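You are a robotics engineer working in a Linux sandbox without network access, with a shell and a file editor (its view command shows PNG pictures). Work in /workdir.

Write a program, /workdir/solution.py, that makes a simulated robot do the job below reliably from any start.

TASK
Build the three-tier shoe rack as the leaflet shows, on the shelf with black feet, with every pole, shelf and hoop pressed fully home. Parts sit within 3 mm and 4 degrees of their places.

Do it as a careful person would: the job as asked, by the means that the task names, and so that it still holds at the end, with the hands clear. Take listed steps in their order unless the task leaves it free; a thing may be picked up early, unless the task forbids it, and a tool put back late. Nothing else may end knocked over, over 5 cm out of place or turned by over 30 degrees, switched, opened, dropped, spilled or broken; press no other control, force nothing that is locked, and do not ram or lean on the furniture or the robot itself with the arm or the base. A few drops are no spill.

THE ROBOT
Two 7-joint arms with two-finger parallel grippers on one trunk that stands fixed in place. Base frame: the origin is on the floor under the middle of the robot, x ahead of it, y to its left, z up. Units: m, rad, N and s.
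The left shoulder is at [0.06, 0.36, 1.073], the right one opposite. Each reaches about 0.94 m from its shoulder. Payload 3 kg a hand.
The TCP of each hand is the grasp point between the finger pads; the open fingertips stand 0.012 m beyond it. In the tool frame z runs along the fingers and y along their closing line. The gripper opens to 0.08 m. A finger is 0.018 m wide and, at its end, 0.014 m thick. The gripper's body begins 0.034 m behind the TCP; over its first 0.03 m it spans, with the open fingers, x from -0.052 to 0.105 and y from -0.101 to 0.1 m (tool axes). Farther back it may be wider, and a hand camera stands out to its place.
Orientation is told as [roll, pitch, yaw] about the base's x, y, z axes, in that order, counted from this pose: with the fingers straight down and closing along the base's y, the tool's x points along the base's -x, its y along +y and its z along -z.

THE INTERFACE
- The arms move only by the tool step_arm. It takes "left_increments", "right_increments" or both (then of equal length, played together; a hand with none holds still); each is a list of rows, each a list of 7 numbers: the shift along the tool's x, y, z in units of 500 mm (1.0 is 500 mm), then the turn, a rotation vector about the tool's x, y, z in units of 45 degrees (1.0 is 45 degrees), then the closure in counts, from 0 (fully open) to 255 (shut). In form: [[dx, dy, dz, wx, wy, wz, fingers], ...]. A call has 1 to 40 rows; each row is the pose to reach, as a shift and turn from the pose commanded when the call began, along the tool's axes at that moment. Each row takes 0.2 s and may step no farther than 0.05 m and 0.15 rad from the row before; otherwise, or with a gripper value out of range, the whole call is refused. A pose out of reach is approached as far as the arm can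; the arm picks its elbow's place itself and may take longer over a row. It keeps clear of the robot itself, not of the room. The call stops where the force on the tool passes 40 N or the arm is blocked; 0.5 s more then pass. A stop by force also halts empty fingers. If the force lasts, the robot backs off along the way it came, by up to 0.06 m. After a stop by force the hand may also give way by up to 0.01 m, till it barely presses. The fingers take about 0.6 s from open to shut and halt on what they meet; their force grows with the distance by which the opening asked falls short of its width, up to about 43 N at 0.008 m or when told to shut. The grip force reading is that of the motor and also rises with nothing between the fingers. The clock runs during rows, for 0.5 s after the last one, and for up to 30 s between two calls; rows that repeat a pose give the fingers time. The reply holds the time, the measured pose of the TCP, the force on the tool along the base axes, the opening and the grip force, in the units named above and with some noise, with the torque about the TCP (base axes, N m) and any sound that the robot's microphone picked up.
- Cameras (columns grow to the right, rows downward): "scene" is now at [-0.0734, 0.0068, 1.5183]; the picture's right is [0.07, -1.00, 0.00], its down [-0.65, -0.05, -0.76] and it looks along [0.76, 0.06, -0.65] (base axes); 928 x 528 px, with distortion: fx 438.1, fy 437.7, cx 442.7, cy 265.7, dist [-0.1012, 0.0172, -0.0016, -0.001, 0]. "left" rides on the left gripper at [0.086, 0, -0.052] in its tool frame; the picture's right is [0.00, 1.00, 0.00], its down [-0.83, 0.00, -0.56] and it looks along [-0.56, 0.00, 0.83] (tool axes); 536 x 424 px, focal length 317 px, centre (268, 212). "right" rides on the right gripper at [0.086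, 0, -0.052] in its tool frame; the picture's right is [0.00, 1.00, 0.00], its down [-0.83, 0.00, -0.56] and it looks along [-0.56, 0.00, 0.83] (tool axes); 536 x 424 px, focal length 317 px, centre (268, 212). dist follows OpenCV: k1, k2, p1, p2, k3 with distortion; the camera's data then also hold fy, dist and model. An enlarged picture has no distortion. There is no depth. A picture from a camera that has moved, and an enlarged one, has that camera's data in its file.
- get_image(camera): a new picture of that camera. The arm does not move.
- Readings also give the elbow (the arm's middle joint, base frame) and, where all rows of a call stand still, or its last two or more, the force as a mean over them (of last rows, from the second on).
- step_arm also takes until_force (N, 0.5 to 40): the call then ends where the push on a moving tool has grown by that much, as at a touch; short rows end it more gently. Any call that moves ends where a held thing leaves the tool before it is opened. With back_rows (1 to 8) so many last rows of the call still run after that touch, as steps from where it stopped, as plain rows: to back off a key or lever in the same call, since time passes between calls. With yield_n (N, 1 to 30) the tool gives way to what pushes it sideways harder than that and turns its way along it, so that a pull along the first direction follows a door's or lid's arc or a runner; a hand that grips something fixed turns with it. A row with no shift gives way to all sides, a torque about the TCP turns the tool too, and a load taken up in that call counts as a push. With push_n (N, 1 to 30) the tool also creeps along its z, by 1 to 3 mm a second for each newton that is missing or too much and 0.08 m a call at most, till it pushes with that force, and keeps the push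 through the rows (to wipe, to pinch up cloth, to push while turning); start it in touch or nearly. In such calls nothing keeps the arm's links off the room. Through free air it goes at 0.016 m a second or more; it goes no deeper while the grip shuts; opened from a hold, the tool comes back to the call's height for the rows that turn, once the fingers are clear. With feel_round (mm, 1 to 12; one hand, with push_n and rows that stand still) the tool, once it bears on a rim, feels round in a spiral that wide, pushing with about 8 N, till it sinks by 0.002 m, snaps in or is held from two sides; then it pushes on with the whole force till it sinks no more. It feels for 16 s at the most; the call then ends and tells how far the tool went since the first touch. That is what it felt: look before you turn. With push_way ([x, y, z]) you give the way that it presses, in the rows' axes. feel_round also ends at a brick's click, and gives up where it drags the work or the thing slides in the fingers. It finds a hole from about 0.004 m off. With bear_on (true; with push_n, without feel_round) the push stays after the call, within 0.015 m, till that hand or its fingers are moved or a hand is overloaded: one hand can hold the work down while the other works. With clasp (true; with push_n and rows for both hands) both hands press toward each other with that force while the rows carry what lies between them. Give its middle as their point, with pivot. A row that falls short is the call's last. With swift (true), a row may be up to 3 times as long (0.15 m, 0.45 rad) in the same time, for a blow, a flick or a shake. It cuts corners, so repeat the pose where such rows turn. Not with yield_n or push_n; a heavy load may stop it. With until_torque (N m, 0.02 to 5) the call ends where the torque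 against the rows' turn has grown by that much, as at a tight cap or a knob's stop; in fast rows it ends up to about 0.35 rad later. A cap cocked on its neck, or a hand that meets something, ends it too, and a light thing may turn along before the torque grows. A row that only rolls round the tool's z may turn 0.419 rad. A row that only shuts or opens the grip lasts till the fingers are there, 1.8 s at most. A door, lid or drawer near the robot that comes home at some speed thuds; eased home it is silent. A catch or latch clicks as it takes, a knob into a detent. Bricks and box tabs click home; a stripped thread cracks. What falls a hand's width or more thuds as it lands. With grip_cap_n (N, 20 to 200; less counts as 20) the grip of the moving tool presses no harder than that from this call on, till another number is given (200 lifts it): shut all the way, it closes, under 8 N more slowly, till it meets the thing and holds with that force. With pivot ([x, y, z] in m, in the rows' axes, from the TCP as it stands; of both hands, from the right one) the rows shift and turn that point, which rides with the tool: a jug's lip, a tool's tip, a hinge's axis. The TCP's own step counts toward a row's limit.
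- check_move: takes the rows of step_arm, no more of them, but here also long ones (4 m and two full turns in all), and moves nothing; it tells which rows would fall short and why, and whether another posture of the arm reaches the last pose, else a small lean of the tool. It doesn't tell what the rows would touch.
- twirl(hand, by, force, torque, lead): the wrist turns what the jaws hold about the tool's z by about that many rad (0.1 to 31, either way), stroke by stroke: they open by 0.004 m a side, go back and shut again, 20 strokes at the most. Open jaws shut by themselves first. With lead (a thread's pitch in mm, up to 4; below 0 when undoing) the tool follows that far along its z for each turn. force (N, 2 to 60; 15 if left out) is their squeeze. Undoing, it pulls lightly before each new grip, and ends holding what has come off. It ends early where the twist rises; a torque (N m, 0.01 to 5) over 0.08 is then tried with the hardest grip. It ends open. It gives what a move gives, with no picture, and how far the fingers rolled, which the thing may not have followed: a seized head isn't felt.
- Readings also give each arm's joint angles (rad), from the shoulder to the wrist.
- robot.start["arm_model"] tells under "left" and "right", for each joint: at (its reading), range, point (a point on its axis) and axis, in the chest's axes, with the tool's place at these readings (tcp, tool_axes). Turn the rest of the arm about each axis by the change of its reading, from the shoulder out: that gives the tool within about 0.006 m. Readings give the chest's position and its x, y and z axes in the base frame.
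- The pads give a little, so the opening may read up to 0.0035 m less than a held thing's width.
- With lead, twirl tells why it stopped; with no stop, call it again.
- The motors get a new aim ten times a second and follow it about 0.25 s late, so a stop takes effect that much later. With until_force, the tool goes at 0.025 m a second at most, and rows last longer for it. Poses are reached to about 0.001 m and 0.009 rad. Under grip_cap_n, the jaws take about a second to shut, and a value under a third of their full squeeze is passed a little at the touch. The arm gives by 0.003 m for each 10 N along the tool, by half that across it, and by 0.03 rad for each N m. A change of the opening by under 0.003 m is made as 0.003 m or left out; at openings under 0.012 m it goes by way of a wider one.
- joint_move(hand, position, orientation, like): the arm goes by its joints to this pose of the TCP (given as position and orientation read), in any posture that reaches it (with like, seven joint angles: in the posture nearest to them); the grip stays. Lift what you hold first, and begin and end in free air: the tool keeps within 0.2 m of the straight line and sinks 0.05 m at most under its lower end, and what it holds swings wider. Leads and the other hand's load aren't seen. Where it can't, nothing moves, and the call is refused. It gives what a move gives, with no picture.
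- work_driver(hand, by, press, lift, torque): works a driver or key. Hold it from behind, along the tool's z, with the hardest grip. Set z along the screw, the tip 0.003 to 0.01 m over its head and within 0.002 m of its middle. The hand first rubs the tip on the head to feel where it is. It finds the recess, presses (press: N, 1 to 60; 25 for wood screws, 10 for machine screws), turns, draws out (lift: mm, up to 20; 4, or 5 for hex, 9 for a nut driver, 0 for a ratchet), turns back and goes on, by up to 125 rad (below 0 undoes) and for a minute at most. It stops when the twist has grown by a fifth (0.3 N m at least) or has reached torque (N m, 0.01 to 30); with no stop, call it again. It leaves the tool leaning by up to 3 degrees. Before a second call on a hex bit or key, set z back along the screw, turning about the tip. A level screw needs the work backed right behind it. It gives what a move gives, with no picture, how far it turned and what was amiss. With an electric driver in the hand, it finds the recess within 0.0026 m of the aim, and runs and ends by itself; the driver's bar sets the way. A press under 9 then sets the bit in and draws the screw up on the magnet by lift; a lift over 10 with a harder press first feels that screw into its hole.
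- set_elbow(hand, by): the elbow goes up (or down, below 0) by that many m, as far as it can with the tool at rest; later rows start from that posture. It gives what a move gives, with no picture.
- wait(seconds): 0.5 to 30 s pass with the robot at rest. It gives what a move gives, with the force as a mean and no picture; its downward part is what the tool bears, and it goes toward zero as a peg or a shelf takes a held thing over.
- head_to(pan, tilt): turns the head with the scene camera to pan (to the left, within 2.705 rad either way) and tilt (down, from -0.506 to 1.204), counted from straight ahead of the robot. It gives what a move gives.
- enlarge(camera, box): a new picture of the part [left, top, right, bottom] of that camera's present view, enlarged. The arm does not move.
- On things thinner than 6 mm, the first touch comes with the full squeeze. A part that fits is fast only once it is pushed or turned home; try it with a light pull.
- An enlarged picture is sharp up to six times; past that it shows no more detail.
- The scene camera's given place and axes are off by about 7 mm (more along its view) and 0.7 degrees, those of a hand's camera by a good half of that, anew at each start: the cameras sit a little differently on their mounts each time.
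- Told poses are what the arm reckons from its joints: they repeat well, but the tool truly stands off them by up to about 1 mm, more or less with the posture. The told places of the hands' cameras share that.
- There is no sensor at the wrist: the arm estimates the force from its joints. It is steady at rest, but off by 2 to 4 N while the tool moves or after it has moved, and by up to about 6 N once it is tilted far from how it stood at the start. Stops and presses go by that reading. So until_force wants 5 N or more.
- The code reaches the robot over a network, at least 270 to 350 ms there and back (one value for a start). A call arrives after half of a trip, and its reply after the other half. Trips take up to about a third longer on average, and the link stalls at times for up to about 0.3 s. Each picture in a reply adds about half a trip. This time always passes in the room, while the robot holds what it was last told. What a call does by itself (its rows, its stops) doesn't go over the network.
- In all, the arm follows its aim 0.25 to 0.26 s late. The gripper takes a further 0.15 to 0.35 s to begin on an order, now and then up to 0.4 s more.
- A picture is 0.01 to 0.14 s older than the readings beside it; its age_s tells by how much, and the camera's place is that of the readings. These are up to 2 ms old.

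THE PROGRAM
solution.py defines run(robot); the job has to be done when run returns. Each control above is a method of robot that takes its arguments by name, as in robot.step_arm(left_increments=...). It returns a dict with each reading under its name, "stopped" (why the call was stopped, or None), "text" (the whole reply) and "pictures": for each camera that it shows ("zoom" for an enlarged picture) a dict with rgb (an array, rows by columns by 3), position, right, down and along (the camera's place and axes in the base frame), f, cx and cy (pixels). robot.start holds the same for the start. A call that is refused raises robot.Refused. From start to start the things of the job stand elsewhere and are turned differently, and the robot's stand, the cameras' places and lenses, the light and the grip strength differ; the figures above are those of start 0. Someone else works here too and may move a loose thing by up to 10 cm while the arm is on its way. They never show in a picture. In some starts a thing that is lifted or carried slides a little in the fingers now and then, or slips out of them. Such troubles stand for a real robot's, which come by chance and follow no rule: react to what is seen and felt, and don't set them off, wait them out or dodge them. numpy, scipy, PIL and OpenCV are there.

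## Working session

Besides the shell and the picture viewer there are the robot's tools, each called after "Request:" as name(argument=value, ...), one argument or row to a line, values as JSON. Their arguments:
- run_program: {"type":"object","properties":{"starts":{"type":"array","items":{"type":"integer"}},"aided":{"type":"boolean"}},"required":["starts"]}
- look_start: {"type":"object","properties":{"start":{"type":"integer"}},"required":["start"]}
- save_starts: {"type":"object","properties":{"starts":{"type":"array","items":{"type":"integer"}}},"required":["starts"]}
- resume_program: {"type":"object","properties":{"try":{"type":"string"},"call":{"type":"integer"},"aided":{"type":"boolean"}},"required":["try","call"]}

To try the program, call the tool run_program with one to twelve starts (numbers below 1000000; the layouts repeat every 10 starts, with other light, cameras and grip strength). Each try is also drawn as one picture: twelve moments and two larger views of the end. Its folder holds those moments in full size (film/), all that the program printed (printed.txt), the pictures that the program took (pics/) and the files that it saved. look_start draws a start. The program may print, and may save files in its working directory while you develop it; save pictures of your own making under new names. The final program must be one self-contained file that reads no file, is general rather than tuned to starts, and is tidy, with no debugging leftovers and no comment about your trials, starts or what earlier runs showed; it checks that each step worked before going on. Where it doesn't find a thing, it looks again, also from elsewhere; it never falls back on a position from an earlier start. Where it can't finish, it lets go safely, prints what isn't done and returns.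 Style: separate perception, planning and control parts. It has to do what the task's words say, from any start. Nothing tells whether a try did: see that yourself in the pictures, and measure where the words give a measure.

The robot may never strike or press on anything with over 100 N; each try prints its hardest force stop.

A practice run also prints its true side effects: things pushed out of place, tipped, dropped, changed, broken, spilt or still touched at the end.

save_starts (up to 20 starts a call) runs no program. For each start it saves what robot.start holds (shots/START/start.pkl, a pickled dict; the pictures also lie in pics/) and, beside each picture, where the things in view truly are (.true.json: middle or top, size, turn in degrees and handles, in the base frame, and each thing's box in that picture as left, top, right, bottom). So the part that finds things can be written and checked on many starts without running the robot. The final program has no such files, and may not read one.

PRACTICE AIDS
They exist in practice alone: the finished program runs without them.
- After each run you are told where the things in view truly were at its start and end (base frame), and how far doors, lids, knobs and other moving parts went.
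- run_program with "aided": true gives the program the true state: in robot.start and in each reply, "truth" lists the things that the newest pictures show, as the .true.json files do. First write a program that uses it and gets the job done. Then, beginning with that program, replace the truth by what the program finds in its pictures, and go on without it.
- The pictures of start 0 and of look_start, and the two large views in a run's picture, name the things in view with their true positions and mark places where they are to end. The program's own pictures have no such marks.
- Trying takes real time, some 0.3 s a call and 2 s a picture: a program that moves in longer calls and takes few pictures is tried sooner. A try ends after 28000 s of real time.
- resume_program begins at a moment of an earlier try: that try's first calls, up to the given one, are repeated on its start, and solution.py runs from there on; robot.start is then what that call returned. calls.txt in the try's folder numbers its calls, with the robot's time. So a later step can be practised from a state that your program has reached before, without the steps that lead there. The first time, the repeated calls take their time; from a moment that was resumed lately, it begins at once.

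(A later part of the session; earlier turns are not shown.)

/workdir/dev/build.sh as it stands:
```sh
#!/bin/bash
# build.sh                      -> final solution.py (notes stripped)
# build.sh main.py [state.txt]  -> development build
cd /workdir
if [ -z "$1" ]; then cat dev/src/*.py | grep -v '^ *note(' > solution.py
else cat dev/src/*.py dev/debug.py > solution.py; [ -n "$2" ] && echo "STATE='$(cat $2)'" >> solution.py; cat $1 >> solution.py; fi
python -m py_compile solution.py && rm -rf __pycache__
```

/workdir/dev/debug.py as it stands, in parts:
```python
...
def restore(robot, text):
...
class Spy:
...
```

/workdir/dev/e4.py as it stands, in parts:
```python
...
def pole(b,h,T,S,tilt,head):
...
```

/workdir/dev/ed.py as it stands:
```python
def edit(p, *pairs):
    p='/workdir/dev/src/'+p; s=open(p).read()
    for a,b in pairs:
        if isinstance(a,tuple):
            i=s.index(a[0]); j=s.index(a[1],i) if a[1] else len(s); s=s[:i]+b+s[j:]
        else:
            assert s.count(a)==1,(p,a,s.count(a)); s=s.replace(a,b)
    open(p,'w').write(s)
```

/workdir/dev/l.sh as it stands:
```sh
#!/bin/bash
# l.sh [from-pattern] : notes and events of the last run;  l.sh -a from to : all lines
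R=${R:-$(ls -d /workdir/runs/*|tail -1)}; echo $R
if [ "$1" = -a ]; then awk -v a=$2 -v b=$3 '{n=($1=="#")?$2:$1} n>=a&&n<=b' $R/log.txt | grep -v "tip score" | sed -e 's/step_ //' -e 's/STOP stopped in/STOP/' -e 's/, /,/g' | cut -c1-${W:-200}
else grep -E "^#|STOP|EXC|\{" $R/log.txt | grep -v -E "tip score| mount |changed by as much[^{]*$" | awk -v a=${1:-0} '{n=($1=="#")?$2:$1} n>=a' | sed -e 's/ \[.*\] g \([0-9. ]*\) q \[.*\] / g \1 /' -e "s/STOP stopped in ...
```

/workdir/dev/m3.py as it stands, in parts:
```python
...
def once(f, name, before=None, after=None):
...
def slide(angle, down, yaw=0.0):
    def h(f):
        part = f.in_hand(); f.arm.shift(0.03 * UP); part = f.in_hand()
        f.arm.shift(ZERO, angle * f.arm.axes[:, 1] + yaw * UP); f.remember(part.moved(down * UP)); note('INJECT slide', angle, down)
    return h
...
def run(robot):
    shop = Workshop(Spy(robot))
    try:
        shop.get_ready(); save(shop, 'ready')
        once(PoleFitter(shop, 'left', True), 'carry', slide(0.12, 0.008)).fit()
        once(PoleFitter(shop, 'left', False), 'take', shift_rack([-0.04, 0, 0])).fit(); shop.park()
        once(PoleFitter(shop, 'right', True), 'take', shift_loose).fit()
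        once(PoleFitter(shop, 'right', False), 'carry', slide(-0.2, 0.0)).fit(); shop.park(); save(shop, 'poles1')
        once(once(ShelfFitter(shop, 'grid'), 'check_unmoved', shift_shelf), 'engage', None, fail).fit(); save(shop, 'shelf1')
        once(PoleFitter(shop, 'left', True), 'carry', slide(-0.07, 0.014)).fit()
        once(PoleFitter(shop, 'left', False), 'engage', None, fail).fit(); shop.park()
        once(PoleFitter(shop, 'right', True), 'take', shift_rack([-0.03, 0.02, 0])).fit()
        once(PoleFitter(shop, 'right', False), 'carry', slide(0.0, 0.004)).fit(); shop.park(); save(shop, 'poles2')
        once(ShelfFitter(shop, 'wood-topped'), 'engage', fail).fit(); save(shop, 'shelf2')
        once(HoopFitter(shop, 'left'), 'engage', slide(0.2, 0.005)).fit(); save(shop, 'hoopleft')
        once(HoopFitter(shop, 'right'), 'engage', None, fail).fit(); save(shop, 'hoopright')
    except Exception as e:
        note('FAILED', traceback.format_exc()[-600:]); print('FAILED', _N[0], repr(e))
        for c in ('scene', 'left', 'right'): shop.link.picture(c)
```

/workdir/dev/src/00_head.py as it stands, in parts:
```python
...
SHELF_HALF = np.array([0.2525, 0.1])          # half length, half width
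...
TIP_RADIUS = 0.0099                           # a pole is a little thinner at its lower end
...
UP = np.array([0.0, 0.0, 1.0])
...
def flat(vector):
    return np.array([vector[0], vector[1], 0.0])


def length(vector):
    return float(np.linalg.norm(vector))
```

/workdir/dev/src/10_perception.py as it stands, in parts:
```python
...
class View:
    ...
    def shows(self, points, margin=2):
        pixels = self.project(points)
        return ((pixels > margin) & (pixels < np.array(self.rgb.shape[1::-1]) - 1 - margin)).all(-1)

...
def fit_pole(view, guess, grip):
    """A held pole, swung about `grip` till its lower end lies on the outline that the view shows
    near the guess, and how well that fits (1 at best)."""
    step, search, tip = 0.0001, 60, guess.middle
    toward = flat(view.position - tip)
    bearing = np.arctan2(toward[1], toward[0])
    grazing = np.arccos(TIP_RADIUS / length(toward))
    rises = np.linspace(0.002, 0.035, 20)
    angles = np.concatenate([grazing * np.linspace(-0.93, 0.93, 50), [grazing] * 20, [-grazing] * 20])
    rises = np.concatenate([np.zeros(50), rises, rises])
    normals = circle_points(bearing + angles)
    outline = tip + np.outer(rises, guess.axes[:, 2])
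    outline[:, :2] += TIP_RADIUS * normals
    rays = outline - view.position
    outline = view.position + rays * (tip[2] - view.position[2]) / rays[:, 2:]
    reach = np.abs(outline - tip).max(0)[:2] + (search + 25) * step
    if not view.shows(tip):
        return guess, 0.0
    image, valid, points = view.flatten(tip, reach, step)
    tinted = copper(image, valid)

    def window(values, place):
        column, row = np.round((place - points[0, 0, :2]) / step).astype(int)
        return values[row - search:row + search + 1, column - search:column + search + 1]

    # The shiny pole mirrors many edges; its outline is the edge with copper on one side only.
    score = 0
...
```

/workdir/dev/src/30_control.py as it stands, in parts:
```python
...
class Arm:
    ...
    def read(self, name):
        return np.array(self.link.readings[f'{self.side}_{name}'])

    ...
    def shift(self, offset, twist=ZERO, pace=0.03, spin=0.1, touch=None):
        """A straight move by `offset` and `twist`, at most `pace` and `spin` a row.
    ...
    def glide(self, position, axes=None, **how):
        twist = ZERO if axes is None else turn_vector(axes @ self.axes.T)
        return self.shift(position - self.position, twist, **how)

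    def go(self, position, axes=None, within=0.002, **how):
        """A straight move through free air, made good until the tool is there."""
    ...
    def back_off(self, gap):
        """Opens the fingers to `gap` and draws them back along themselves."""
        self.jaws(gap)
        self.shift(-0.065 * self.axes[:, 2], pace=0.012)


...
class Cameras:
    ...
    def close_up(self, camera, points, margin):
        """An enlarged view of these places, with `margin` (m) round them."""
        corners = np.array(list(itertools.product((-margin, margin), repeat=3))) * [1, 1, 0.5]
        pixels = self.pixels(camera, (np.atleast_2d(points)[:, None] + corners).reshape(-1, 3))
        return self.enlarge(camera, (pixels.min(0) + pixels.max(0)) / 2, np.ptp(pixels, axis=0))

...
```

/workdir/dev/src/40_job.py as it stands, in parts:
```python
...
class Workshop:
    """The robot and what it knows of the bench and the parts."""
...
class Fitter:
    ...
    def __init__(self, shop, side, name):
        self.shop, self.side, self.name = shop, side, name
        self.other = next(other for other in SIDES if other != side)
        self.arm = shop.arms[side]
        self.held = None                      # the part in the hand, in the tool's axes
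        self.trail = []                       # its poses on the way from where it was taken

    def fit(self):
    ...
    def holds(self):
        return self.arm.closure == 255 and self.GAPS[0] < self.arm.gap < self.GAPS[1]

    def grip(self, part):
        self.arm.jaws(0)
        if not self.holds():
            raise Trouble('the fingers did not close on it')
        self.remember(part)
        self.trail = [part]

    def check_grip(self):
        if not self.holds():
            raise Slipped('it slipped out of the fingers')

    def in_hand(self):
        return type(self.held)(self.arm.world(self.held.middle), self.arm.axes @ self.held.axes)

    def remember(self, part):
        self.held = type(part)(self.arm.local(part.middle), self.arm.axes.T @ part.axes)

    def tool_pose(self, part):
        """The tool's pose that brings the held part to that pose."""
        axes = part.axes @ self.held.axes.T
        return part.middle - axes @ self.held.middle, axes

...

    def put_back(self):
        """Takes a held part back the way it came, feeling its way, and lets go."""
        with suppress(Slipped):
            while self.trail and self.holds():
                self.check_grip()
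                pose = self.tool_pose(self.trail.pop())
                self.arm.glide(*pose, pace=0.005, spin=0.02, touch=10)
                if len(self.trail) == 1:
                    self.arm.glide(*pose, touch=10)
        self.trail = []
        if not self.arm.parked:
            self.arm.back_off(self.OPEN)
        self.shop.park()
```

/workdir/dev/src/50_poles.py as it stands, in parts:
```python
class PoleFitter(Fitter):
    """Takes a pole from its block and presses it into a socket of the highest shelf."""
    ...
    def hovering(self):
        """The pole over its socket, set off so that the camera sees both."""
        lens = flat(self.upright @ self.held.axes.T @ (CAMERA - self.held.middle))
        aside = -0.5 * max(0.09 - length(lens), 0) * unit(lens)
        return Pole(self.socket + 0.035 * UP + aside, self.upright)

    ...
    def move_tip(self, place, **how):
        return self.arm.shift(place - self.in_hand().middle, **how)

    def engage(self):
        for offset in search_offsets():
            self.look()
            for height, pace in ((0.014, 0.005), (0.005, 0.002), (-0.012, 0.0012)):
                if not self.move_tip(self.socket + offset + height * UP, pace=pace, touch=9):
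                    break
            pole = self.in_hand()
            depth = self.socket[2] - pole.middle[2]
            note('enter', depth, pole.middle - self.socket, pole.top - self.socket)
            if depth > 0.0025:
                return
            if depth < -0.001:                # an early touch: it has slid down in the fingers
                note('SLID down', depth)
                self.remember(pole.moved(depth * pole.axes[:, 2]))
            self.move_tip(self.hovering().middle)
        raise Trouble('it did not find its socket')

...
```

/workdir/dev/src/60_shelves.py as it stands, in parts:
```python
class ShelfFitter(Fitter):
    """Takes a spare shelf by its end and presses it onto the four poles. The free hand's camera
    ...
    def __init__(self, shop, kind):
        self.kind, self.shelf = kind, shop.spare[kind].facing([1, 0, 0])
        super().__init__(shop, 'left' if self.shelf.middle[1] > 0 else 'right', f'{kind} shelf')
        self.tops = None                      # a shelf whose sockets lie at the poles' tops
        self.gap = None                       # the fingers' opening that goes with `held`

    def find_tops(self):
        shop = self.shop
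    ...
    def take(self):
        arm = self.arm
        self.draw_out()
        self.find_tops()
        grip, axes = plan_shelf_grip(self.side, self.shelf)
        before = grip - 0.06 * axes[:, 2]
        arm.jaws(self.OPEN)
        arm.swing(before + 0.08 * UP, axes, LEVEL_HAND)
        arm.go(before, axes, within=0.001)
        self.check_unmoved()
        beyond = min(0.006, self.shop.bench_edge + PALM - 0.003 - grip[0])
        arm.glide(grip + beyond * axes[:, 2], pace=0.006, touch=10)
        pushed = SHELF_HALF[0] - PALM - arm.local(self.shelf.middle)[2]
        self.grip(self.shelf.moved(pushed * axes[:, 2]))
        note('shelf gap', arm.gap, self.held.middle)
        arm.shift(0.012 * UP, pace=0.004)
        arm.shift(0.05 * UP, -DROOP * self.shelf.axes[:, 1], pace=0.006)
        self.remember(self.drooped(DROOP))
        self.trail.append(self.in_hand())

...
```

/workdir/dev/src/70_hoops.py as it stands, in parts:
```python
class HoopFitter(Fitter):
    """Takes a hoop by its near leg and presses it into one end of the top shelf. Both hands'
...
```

```bash
cd /workdir/dev && python - <<'E'
from ed import edit
edit('40_job.py',
("        self.trail = []                       # its poses on the way from where it was taken\n",
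 "        self.taken = None                     # its pose when it was gripped\n        self.trail = []                       # and on its way since\n"),
("        self.trail = [part]\n","        self.taken, self.trail = part, []\n"),
(("    def put_back(self)","        if not self.arm.parked:\n            self.arm.back_off(self.OPEN)"),'''    def resting_pose(self):
        """The tool's pose that sets the part down where it was taken."""
        return self.tool_pose(self.taken)

    def put_back(self):
        """Takes a held part back the way it came, feeling its way, and lets go."""
        with suppress(Slipped):
            if self.holds():
                for part in reversed(self.trail):
                    self.arm.glide(*self.tool_pose(part), pace=0.005, spin=0.02, touch=10)
                    self.check_grip()
                position, axes = self.resting_pose()
                for height in (0.035, 0.03, 0.012, 0.0):
                    self.arm.glide(position + height * UP, axes, pace=0.003, spin=0.02, touch=10)
'''))
edit('60_shelves.py',
("        self.gap = None                       # the fingers' opening that goes with `held`\n",
 "        self.gap = None                       # the fingers' opening that goes with `held`\n        self.level_pose = None                # the tool's, as it came to grip the shelf\n"),
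("        pushed = SHELF_HALF","        self.level_pose = flat(arm.position) + grip[2] * UP, axes\n        pushed = SHELF_HALF"),
("    def remember(self, part):","    def resting_pose(self):\n        \"\"\"The hand has to be level there, as it reaches down past the bench's edge.\"\"\"\n        return self.level_pose\n\n    def remember(self, part):"))
s=open('m3.py').read()
s=s.replace("    shop = Workshop(Spy(robot))\n    try:\n","    shop = restore(Spy(robot), STATE) if 'STATE' in globals() else Workshop(Spy(robot))\n    try:\n      if shop.base is None:\n").replace("        once(once(ShelfFitter","      if shop.tiers == 1:\n        once(once(ShelfFitter").replace("        once(PoleFitter(shop, 'left', True), 'carry', slide(-0.07","      if shop.loose_poles:\n        once(PoleFitter(shop, 'left', True), 'carry', slide(-0.07").replace("        once(ShelfFitter(shop, 'wood","      if shop.tiers == 2:\n        once(ShelfFitter(shop, 'wood").replace("        once(HoopFitter(shop, 'left')","      if True:\n        once(HoopFitter(shop, 'left')")
open('m3.py','w').write(s)
E
cd ..; grep SAVED runs/041_start4/log.txt; dev/build.sh dev/m3.py runs/041_start4/state_poles1.txt
```

```text
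# 29 SAVED ready real 44
# 202 SAVED poles1 real 331
```

Request:
resume_program(
  try="041_start4",
  call=202,
  aided=true,
)

```text
start 4: the program ran to its end; ended at 756 s after 268 calls; force stops 0; side effects: sr pole1 is still touched; picture: runs/042_start4/film.png
truly, at the start (base frame, m): footed shelf middle [0.765, -0.035, 0.76], turned -90.0 degrees; grid shelf middle [0.85, 0.422, 0.787], turned 0.0 degrees; wood-topped shelf middle [0.85, -0.492, 0.788], turned 0.0 degrees; copper pole middle [0.63, 0.27, 0.834], turned -90.0 degrees; copper pole middle [0.685, 0.27, 0.834], turned -90.0 degrees; copper pole middle [0.74, 0.27, 0.834], turned -90.0 degrees; copper pole middle [0.795, 0.27, 0.834], turned -90.0 degrees; copper pole middle [0.63, -0.34, 0.834], turned -90.0 degrees; copper pole middle [0.685, -0.34, 0.834], turned -90.0 degrees; copper pole middle [0.74, -0.34, 0.834], turned -90.0 degrees; copper pole middle [0.795, -0.34, 0.834], turned -90.0 degrees; copper hoop middle [0.955, 0.27, 0.802], turned -90.0 degrees; copper hoop middle [0.955, -0.34, 0.802], turned -90.0 degrees; drying block middle [0.835, -0.34, 0.754], turned -90.0 degrees; drying rest middle [0.85, -0.492, 0.762], turned -90.0 degrees; drying block middle [0.835, 0.27, 0.754], turned -90.0 degrees
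truly, at the end (base frame, m): footed shelf middle [0.766, -0.034, 0.76], turned -90.0 degrees; grid shelf middle [0.766, -0.034, 0.952], turned -90.0 degrees; wood-topped shelf middle [0.85, -0.492, 0.788], turned 0.0 degrees; copper pole middle [0.836, 0.209, 1.087], turned -95.0 degrees; copper pole middle [0.685, 0.27, 0.834], turned -90.0 degrees; copper pole middle [0.678, 0.207, 0.857], turned -97.0 degrees; copper pole middle [0.854, 0.207, 0.857], turned -119.0 degrees; copper pole middle [0.63, -0.34, 0.834], turned -90.0 degrees; copper pole middle [0.685, -0.34, 0.834], turned -90.0 degrees; copper pole middle [0.677, -0.274, 0.857], turned -86.0 degrees; copper pole middle [0.853, -0.274, 0.857], turned -63.0 degrees; copper hoop middle [0.955, 0.27, 0.802], turned -90.0 degrees; copper hoop middle [0.955, -0.34, 0.802], turned -90.0 degrees; drying block middle [0.835, 0.27, 0.754], turned -90.0 degrees
Trouble with the grid shelf: it no longer lies where it was seen.
Trouble with the grid shelf: injected.
solution.py:433: RuntimeWarning: invalid value encountered in arccos
  grazing = np.arccos(TIP_RADIUS / length(toward))
FAILED 467 ValueError('cannot convert float NaN to integer')
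```

```bash
cd /workdir/dev && python - <<'E'
from ed import edit
edit('10_perception.py',
("    if not view.shows(tip):\n        return guess, 0.0\n",""),
("    bearing = np.arctan2(toward[1], toward[0])\n","    if length(toward) < 2 * TIP_RADIUS or not view.shows(tip):\n        return guess, 0.0\n    bearing = np.arctan2(toward[1], toward[0])\n"))
E
cd ..; grep -E "SAVED|TRUE" runs/042_start4/log.txt; dev/build.sh dev/m3.py runs/042_start4/state_shelf1.txt; grep -c . runs/042_start4/calls.txt; head -2 runs/042_start4/calls.txt; tail -1 runs/042_start4/calls.txt
```

```text
# 452 TRUE shelf1 base [ 0.766 -0.034  0.76 ] -90.0 poles4 [-0.5, 0.5, 857.0] zmax 0.857 grid [0.0, 0.0, 952.0]
# 452 SAVED shelf1 real 726
470
1 2.1 s joint_move
2 4.6 s joint_move
470 755.4 s get_image
```

Request:
resume_program(
  try="042_start4",
  call=452,
  aided=true,
)

```text
start 4: the program ran to its end; ended at 825 s after 61 calls; force stops 0; side effects: none; picture: runs/043_start4/film.png
truly, at the start (base frame, m): footed shelf middle [0.765, -0.035, 0.76], turned -90.0 degrees; grid shelf middle [0.85, 0.422, 0.787], turned 0.0 degrees; wood-topped shelf middle [0.85, -0.492, 0.788], turned 0.0 degrees; copper pole middle [0.63, 0.27, 0.834], turned -90.0 degrees; copper pole middle [0.685, 0.27, 0.834], turned -90.0 degrees; copper pole middle [0.74, 0.27, 0.834], turned -90.0 degrees; copper pole middle [0.795, 0.27, 0.834], turned -90.0 degrees; copper pole middle [0.63, -0.34, 0.834], turned -90.0 degrees; copper pole middle [0.685, -0.34, 0.834], turned -90.0 degrees; copper pole middle [0.74, -0.34, 0.834], turned -90.0 degrees; copper pole middle [0.795, -0.34, 0.834], turned -90.0 degrees; copper hoop middle [0.955, 0.27, 0.802], turned -90.0 degrees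; copper hoop middle [0.955, -0.34, 0.802], turned -90.0 degrees; drying block middle [0.835, -0.34, 0.754], turned -90.0 degrees; drying rest middle [0.85, -0.492, 0.762], turned -90.0 degrees; drying block middle [0.835, 0.27, 0.754], turned -90.0 degrees
truly, at the end (base frame, m): footed shelf middle [0.652, 0.024, 0.776], turned -73.0 degrees; grid shelf middle [0.584, 0.016, 0.957], turned -73.0 degrees; wood-topped shelf middle [0.85, -0.492, 0.788], turned 0.0 degrees; copper pole middle [0.557, 0.271, 1.066], turned -90.0 degrees; copper pole middle [0.664, 0.308, 0.835], turned -117.0 degrees; copper pole middle [0.467, 0.222, 0.821], turned -79.0 degrees; copper pole middle [0.624, 0.275, 0.881], turned -100.0 degrees; copper pole middle [0.63, -0.34, 0.834], turned -90.0 degrees; copper pole middle [0.685, -0.34, 0.834], turned -90.0 degrees; copper pole middle [0.611, -0.236, 0.853], turned -69.0 degrees; copper pole middle [0.768, -0.183, 0.914], turned -47.0 degrees; copper hoop middle [0.937, 0.273, 0.802], turned -96.0 degrees; copper hoop middle [0.955, -0.34, 0.802], turned -90.0 degrees
Trouble with the far left pole: its socket was not seen.
FAILED 510 Trouble('the rack was not found again')
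```

```bash
cd /workdir; R=runs/043_start4 W=200 dev/l.sh -a 458 484 | sed -e 's/ q \[[^]]*\]//' -e 's/ M \[[^]]*\]//' | head -60; ls runs/043_start4/pics | head -14
```

```text
runs/043_start4
458 l 738.7 [0.6297,0.2707,0.9468] [0.005,0.417,-3.138] F [-0.9,-0.6,0.9] g 0.0359 0.1  
459 l 739.7 [0.6311,0.2711,0.9457] [-0.004,0.417,3.142] F [-1.1,0.3,0.8] g 0.0359 0.0  
460 l 742.2 [0.6303,0.2706,0.9108] [-0.004,0.417,3.142] F [0.0,-0.4,2.4] g 0.0359 0.1  
461 l 743.6 [0.6303,0.2707,0.9109] [-0.004,0.417,3.142] F [0.1,-0.3,2.6] g 0.0226 45.7  
462 l 745.1 [0.6301,0.2708,0.946] [-0.004,0.417,3.142] F [-1.2,-0.4,1.1] g 0.0226 46.4  
463 l 746.2 [0.6303,0.2706,0.9756] [-0.004,0.417,-3.142] F [-1.4,0.2,0.8] g 0.0226 46.0  
464 l 747.2 [0.6304,0.2704,0.9759] [-0.004,0.347,3.141] F [-1.2,-0.3,1.0] g 0.0226 46.0  
# 464 INJECT slide -0.0700 0.0140
465 l 749.5 [0.6292,0.271,1.1624] [-0.004,0.347,3.141] F [-0.9,-0.1,1.2] g 0.0226 45.7  
466 l 752.1 [0.8395,0.2095,1.1634] [0.002,0.353,3.051] F [-1.0,0.2,1.3] g 0.0226 46.4  
# 468 SLID pole [ 0.058  -0.004   0.9983]
469 l 755.3 [0.8369,0.2095,1.1638] [-0.003,0.407,3.049] F [-1.0,-0.7,0.9] g 0.0226 46.2  
# 470 look (0.9667 0.0105 [ 0.0004 -0.0003  0.    ])
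471 l 758.0 [0.8542,0.2069,1.1414] [-0.003,0.407,3.049] F [-1.1,-0.3,2.2] g 0.0226 46.2  
472 l 759.8 [0.8541,0.2075,1.1358] [-0.002,0.409,3.051] F [-0.6,-0.1,6.4] g 0.0226 46.4  
473 l 763.2 [0.854,0.2072,1.129] [-0.002,0.406,3.049] F [-1.6,0.1,2.7] g 0.0226 46.3 STOP row 13 (left hand): the force on the tool change
# 473 enter -0.0011 [-0.0001 -0.0004  0.0011] [ 0.001  -0.0004  0.1891]
# 473 SLID down -0.0011
474 l 764.5 [0.8384,0.2092,1.1638] [-0.012,0.408,3.047] F [-0.9,-1.5,-2.5] g 0.0226 45.7  
# 475 look None
# 475 RETRY far left pole its socket was not seen
476 l 766.1 [0.8395,0.2098,1.1649] [0.002,0.401,3.044] F [-0.6,-0.4,-1.5] g 0.0226 45.4  
477 l 771.4 [0.735,0.2402,1.164] [0.005,0.394,3.091] F [0.2,-1.5,-1.2] g 0.0226 46.1  
478 l 776.6 [0.6313,0.2699,1.1632] [0.004,0.402,3.137] F [1.0,-1.9,-1.0] g 0.0226 45.8  
479 l 778.2 [0.6304,0.2704,1.1574] [-0.005,0.399,3.133] F [-0.1,-0.4,-1.2] g 0.0226 46.0 STOP row 4 (left hand): the force on the tool ch
480 l 779.8 [0.6305,0.2705,1.1569] [-0.002,0.396,-3.138] F [-0.8,-0.1,-1.6] g 0.0226 46.0 STOP row 4 (left hand): the force on the tool c
481 l 781.4 [0.6306,0.2703,1.1569] [-0.002,0.396,-3.14] F [-1.2,0.0,-1.3] g 0.0226 46.3 STOP row 4 (left hand): the force on the tool ch
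482 l 783.0 [0.6307,0.2703,1.1569] [-0.002,0.394,-3.14] F [-1.3,-0.7,-1.7] g 0.0226 46.3 STOP row 4 (left hand): the force on the tool c
483 l 784.6 [0.6307,0.2701,1.1566] [-0.002,0.394,-3.14] F [-0.3,-0.2,-0.5] g 0.0226 46.3 STOP row 4 (left hand): the force on the tool c
484 l 786.0 [0.6307,0.2701,1.1568] [-0.002,0.394,-3.14] F [-0.6,0.2,1.0] g 0.0356 0.1  
504_scene.json
504_scene.png
508_left.json
508_left.png
519_zoom.json
519_zoom.png
520_zoom.json
520_zoom.png
522_zoom.json
522_zoom.png
527_zoom.json
527_zoom.png
540_zoom.json
540_zoom.png
```

```bash
cd /workdir/dev && python - <<'E'
from ed import edit
edit('50_poles.py',("            self.move_tip(self.hovering().middle)\n","            self.arm.shift(0.015 * UP)\n            self.move_tip(self.hovering().middle)\n"))
s=open('m3.py').read()
s=s.replace("slide(-0.07, 0.014)","slide(-0.07, 0.0)").replace("once(PoleFitter(shop, 'left', False), 'engage', None, fail)","once(PoleFitter(shop, 'left', False), 'engage', fail)")
open('m3.py','w').write(s)
open('dump.py','w').write('''
_look = PoleFitter.look
def _dump_look(self):
    _look(self); pole = self.in_hand(); c = self.shop.cameras
    vs = [c.close_up(self.side, [self.socket, pole.middle], 0.02), c.close_up('scene', [self.socket, pole.middle], 0.035)]
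    pickle.dump(dict(views=[dict(rgb=v.rgb.astype(np.uint8), position=v.position, right=v.axes[:, 0], down=v.axes[:, 1], along=v.axes[:, 2], f=v.f, cx=v.centre[0] + .5, cy=v.centre[1] + .5) for v in vs], pole=(pole.middle, pole.axes), grip=self.arm.position, name=self.name, tier=self.shop.tiers, socket=self.socket), open(f'look_{_N[0]}.pkl', 'wb'))
PoleFitter.look = _dump_look
''')
E
cd ..; cat dev/dump.py dev/m3.py > /tmp/m.py; dev/build.sh /tmp/m.py runs/042_start4/state_shelf1.txt
```

```text
(no output)
```

Request:
resume_program(
  try="042_start4",
  call=452,
  aided=true,
)

```text
start 4: the program ran to its end; ended at 1757 s after 578 calls; force stops 0; side effects: none; picture: runs/044_start4/film.png
truly, at the start (base frame, m): footed shelf middle [0.765, -0.035, 0.76], turned -90.0 degrees; grid shelf middle [0.85, 0.422, 0.787], turned 0.0 degrees; wood-topped shelf middle [0.85, -0.492, 0.788], turned 0.0 degrees; copper pole middle [0.63, 0.27, 0.834], turned -90.0 degrees; copper pole middle [0.685, 0.27, 0.834], turned -90.0 degrees; copper pole middle [0.74, 0.27, 0.834], turned -90.0 degrees; copper pole middle [0.795, 0.27, 0.834], turned -90.0 degrees; copper pole middle [0.63, -0.34, 0.834], turned -90.0 degrees; copper pole middle [0.685, -0.34, 0.834], turned -90.0 degrees; copper pole middle [0.74, -0.34, 0.834], turned -90.0 degrees; copper pole middle [0.795, -0.34, 0.834], turned -90.0 degrees; copper hoop middle [0.955, 0.27, 0.802], turned -90.0 degrees; copper hoop middle [0.955, -0.34, 0.802], turned -90.0 degrees; drying block middle [0.835, -0.34, 0.754], turned -90.0 degrees; drying rest middle [0.85, -0.492, 0.762], turned -90.0 degrees; drying block middle [0.835, 0.27, 0.754], turned -90.0 degrees
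truly, at the end (base frame, m): footed shelf middle [0.765, -0.033, 0.759], turned -90.0 degrees; grid shelf middle [0.764, -0.034, 0.952], turned -90.0 degrees; wood-topped shelf middle [0.764, -0.034, 1.145], turned 90.0 degrees; copper pole middle [0.854, 0.206, 1.048], turned -96.0 degrees; copper pole middle [0.678, 0.208, 1.048], turned -7.0 degrees; copper pole middle [0.678, 0.208, 0.857], turned -97.0 degrees; copper pole middle [0.854, 0.207, 0.857], turned -119.0 degrees; copper pole middle [0.85, -0.275, 1.048], turned -87.0 degrees; copper pole middle [0.674, -0.274, 1.048], turned -176.0 degrees; copper pole middle [0.675, -0.274, 0.857], turned -86.0 degrees; copper pole middle [0.851, -0.274, 0.857], turned -64.0 degrees; copper hoop middle [0.766, 0.207, 1.197], turned -90.0 degrees; copper hoop middle [0.762, -0.275, 1.197], turned -90.0 degrees
Trouble with the near left pole: injected.
Trouble with the far right pole: its socket was not seen.
Trouble with the wood-topped shelf: injected.
Trouble with the right hoop: injected.
```

```bash
cd /workdir; ls; ls dev dev/src; wc -l dev/src/*; cat dev/build.sh; ls runs | tail -8
```

```text
dev
pics
runs
shots
solution.py
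start0
dev:
build.sh
cam.py
debug.py
dump.py
e1.py
e2.py
e3.py
e4.py
e5.py
e6.py
e7.py
ed.py
k1.py
k2.py
k3.py
k4.py
k5.py
k6.py
k7.py
k8.py
l.sh
lib.py
libq.py
m1.py
m2.py
m3.py
mont.py
off.py
p.sh
src
src_040
sum.sh
t1.py
t10.py
t11.py
t12.py
t2.py
t3.py
t4.py
t5.py
t6.py
t7.py
t8.py
t9.py
tp.py
vis.py

dev/src:
00_head.py
10_perception.py
20_planning.py
30_control.py
40_job.py
50_poles.py
60_shelves.py
70_hoops.py
90_run.py
   78 dev/src/00_head.py
  549 dev/src/10_perception.py
  202 dev/src/20_planning.py
  214 dev/src/30_control.py
  294 dev/src/40_job.py
  132 dev/src/50_poles.py
  193 dev/src/60_shelves.py
  146 dev/src/70_hoops.py
   28 dev/src/90_run.py
 1836 total
#!/bin/bash
# build.sh                      -> final solution.py (notes stripped)
# build.sh main.py [state.txt]  -> development build
cd /workdir
if [ -z "$1" ]; then cat dev/src/*.py | grep -v '^ *note(' > solution.py
else cat dev/src/*.py dev/debug.py > solution.py; [ -n "$2" ] && echo "STATE='$(cat $2)'" >> solution.py; cat $1 >> solution.py; fi
python -m py_compile solution.py && rm -rf __pycache__
040_start7
040_start8
040_start9
041_start12
041_start4
042_start4
043_start4
044_start4
```

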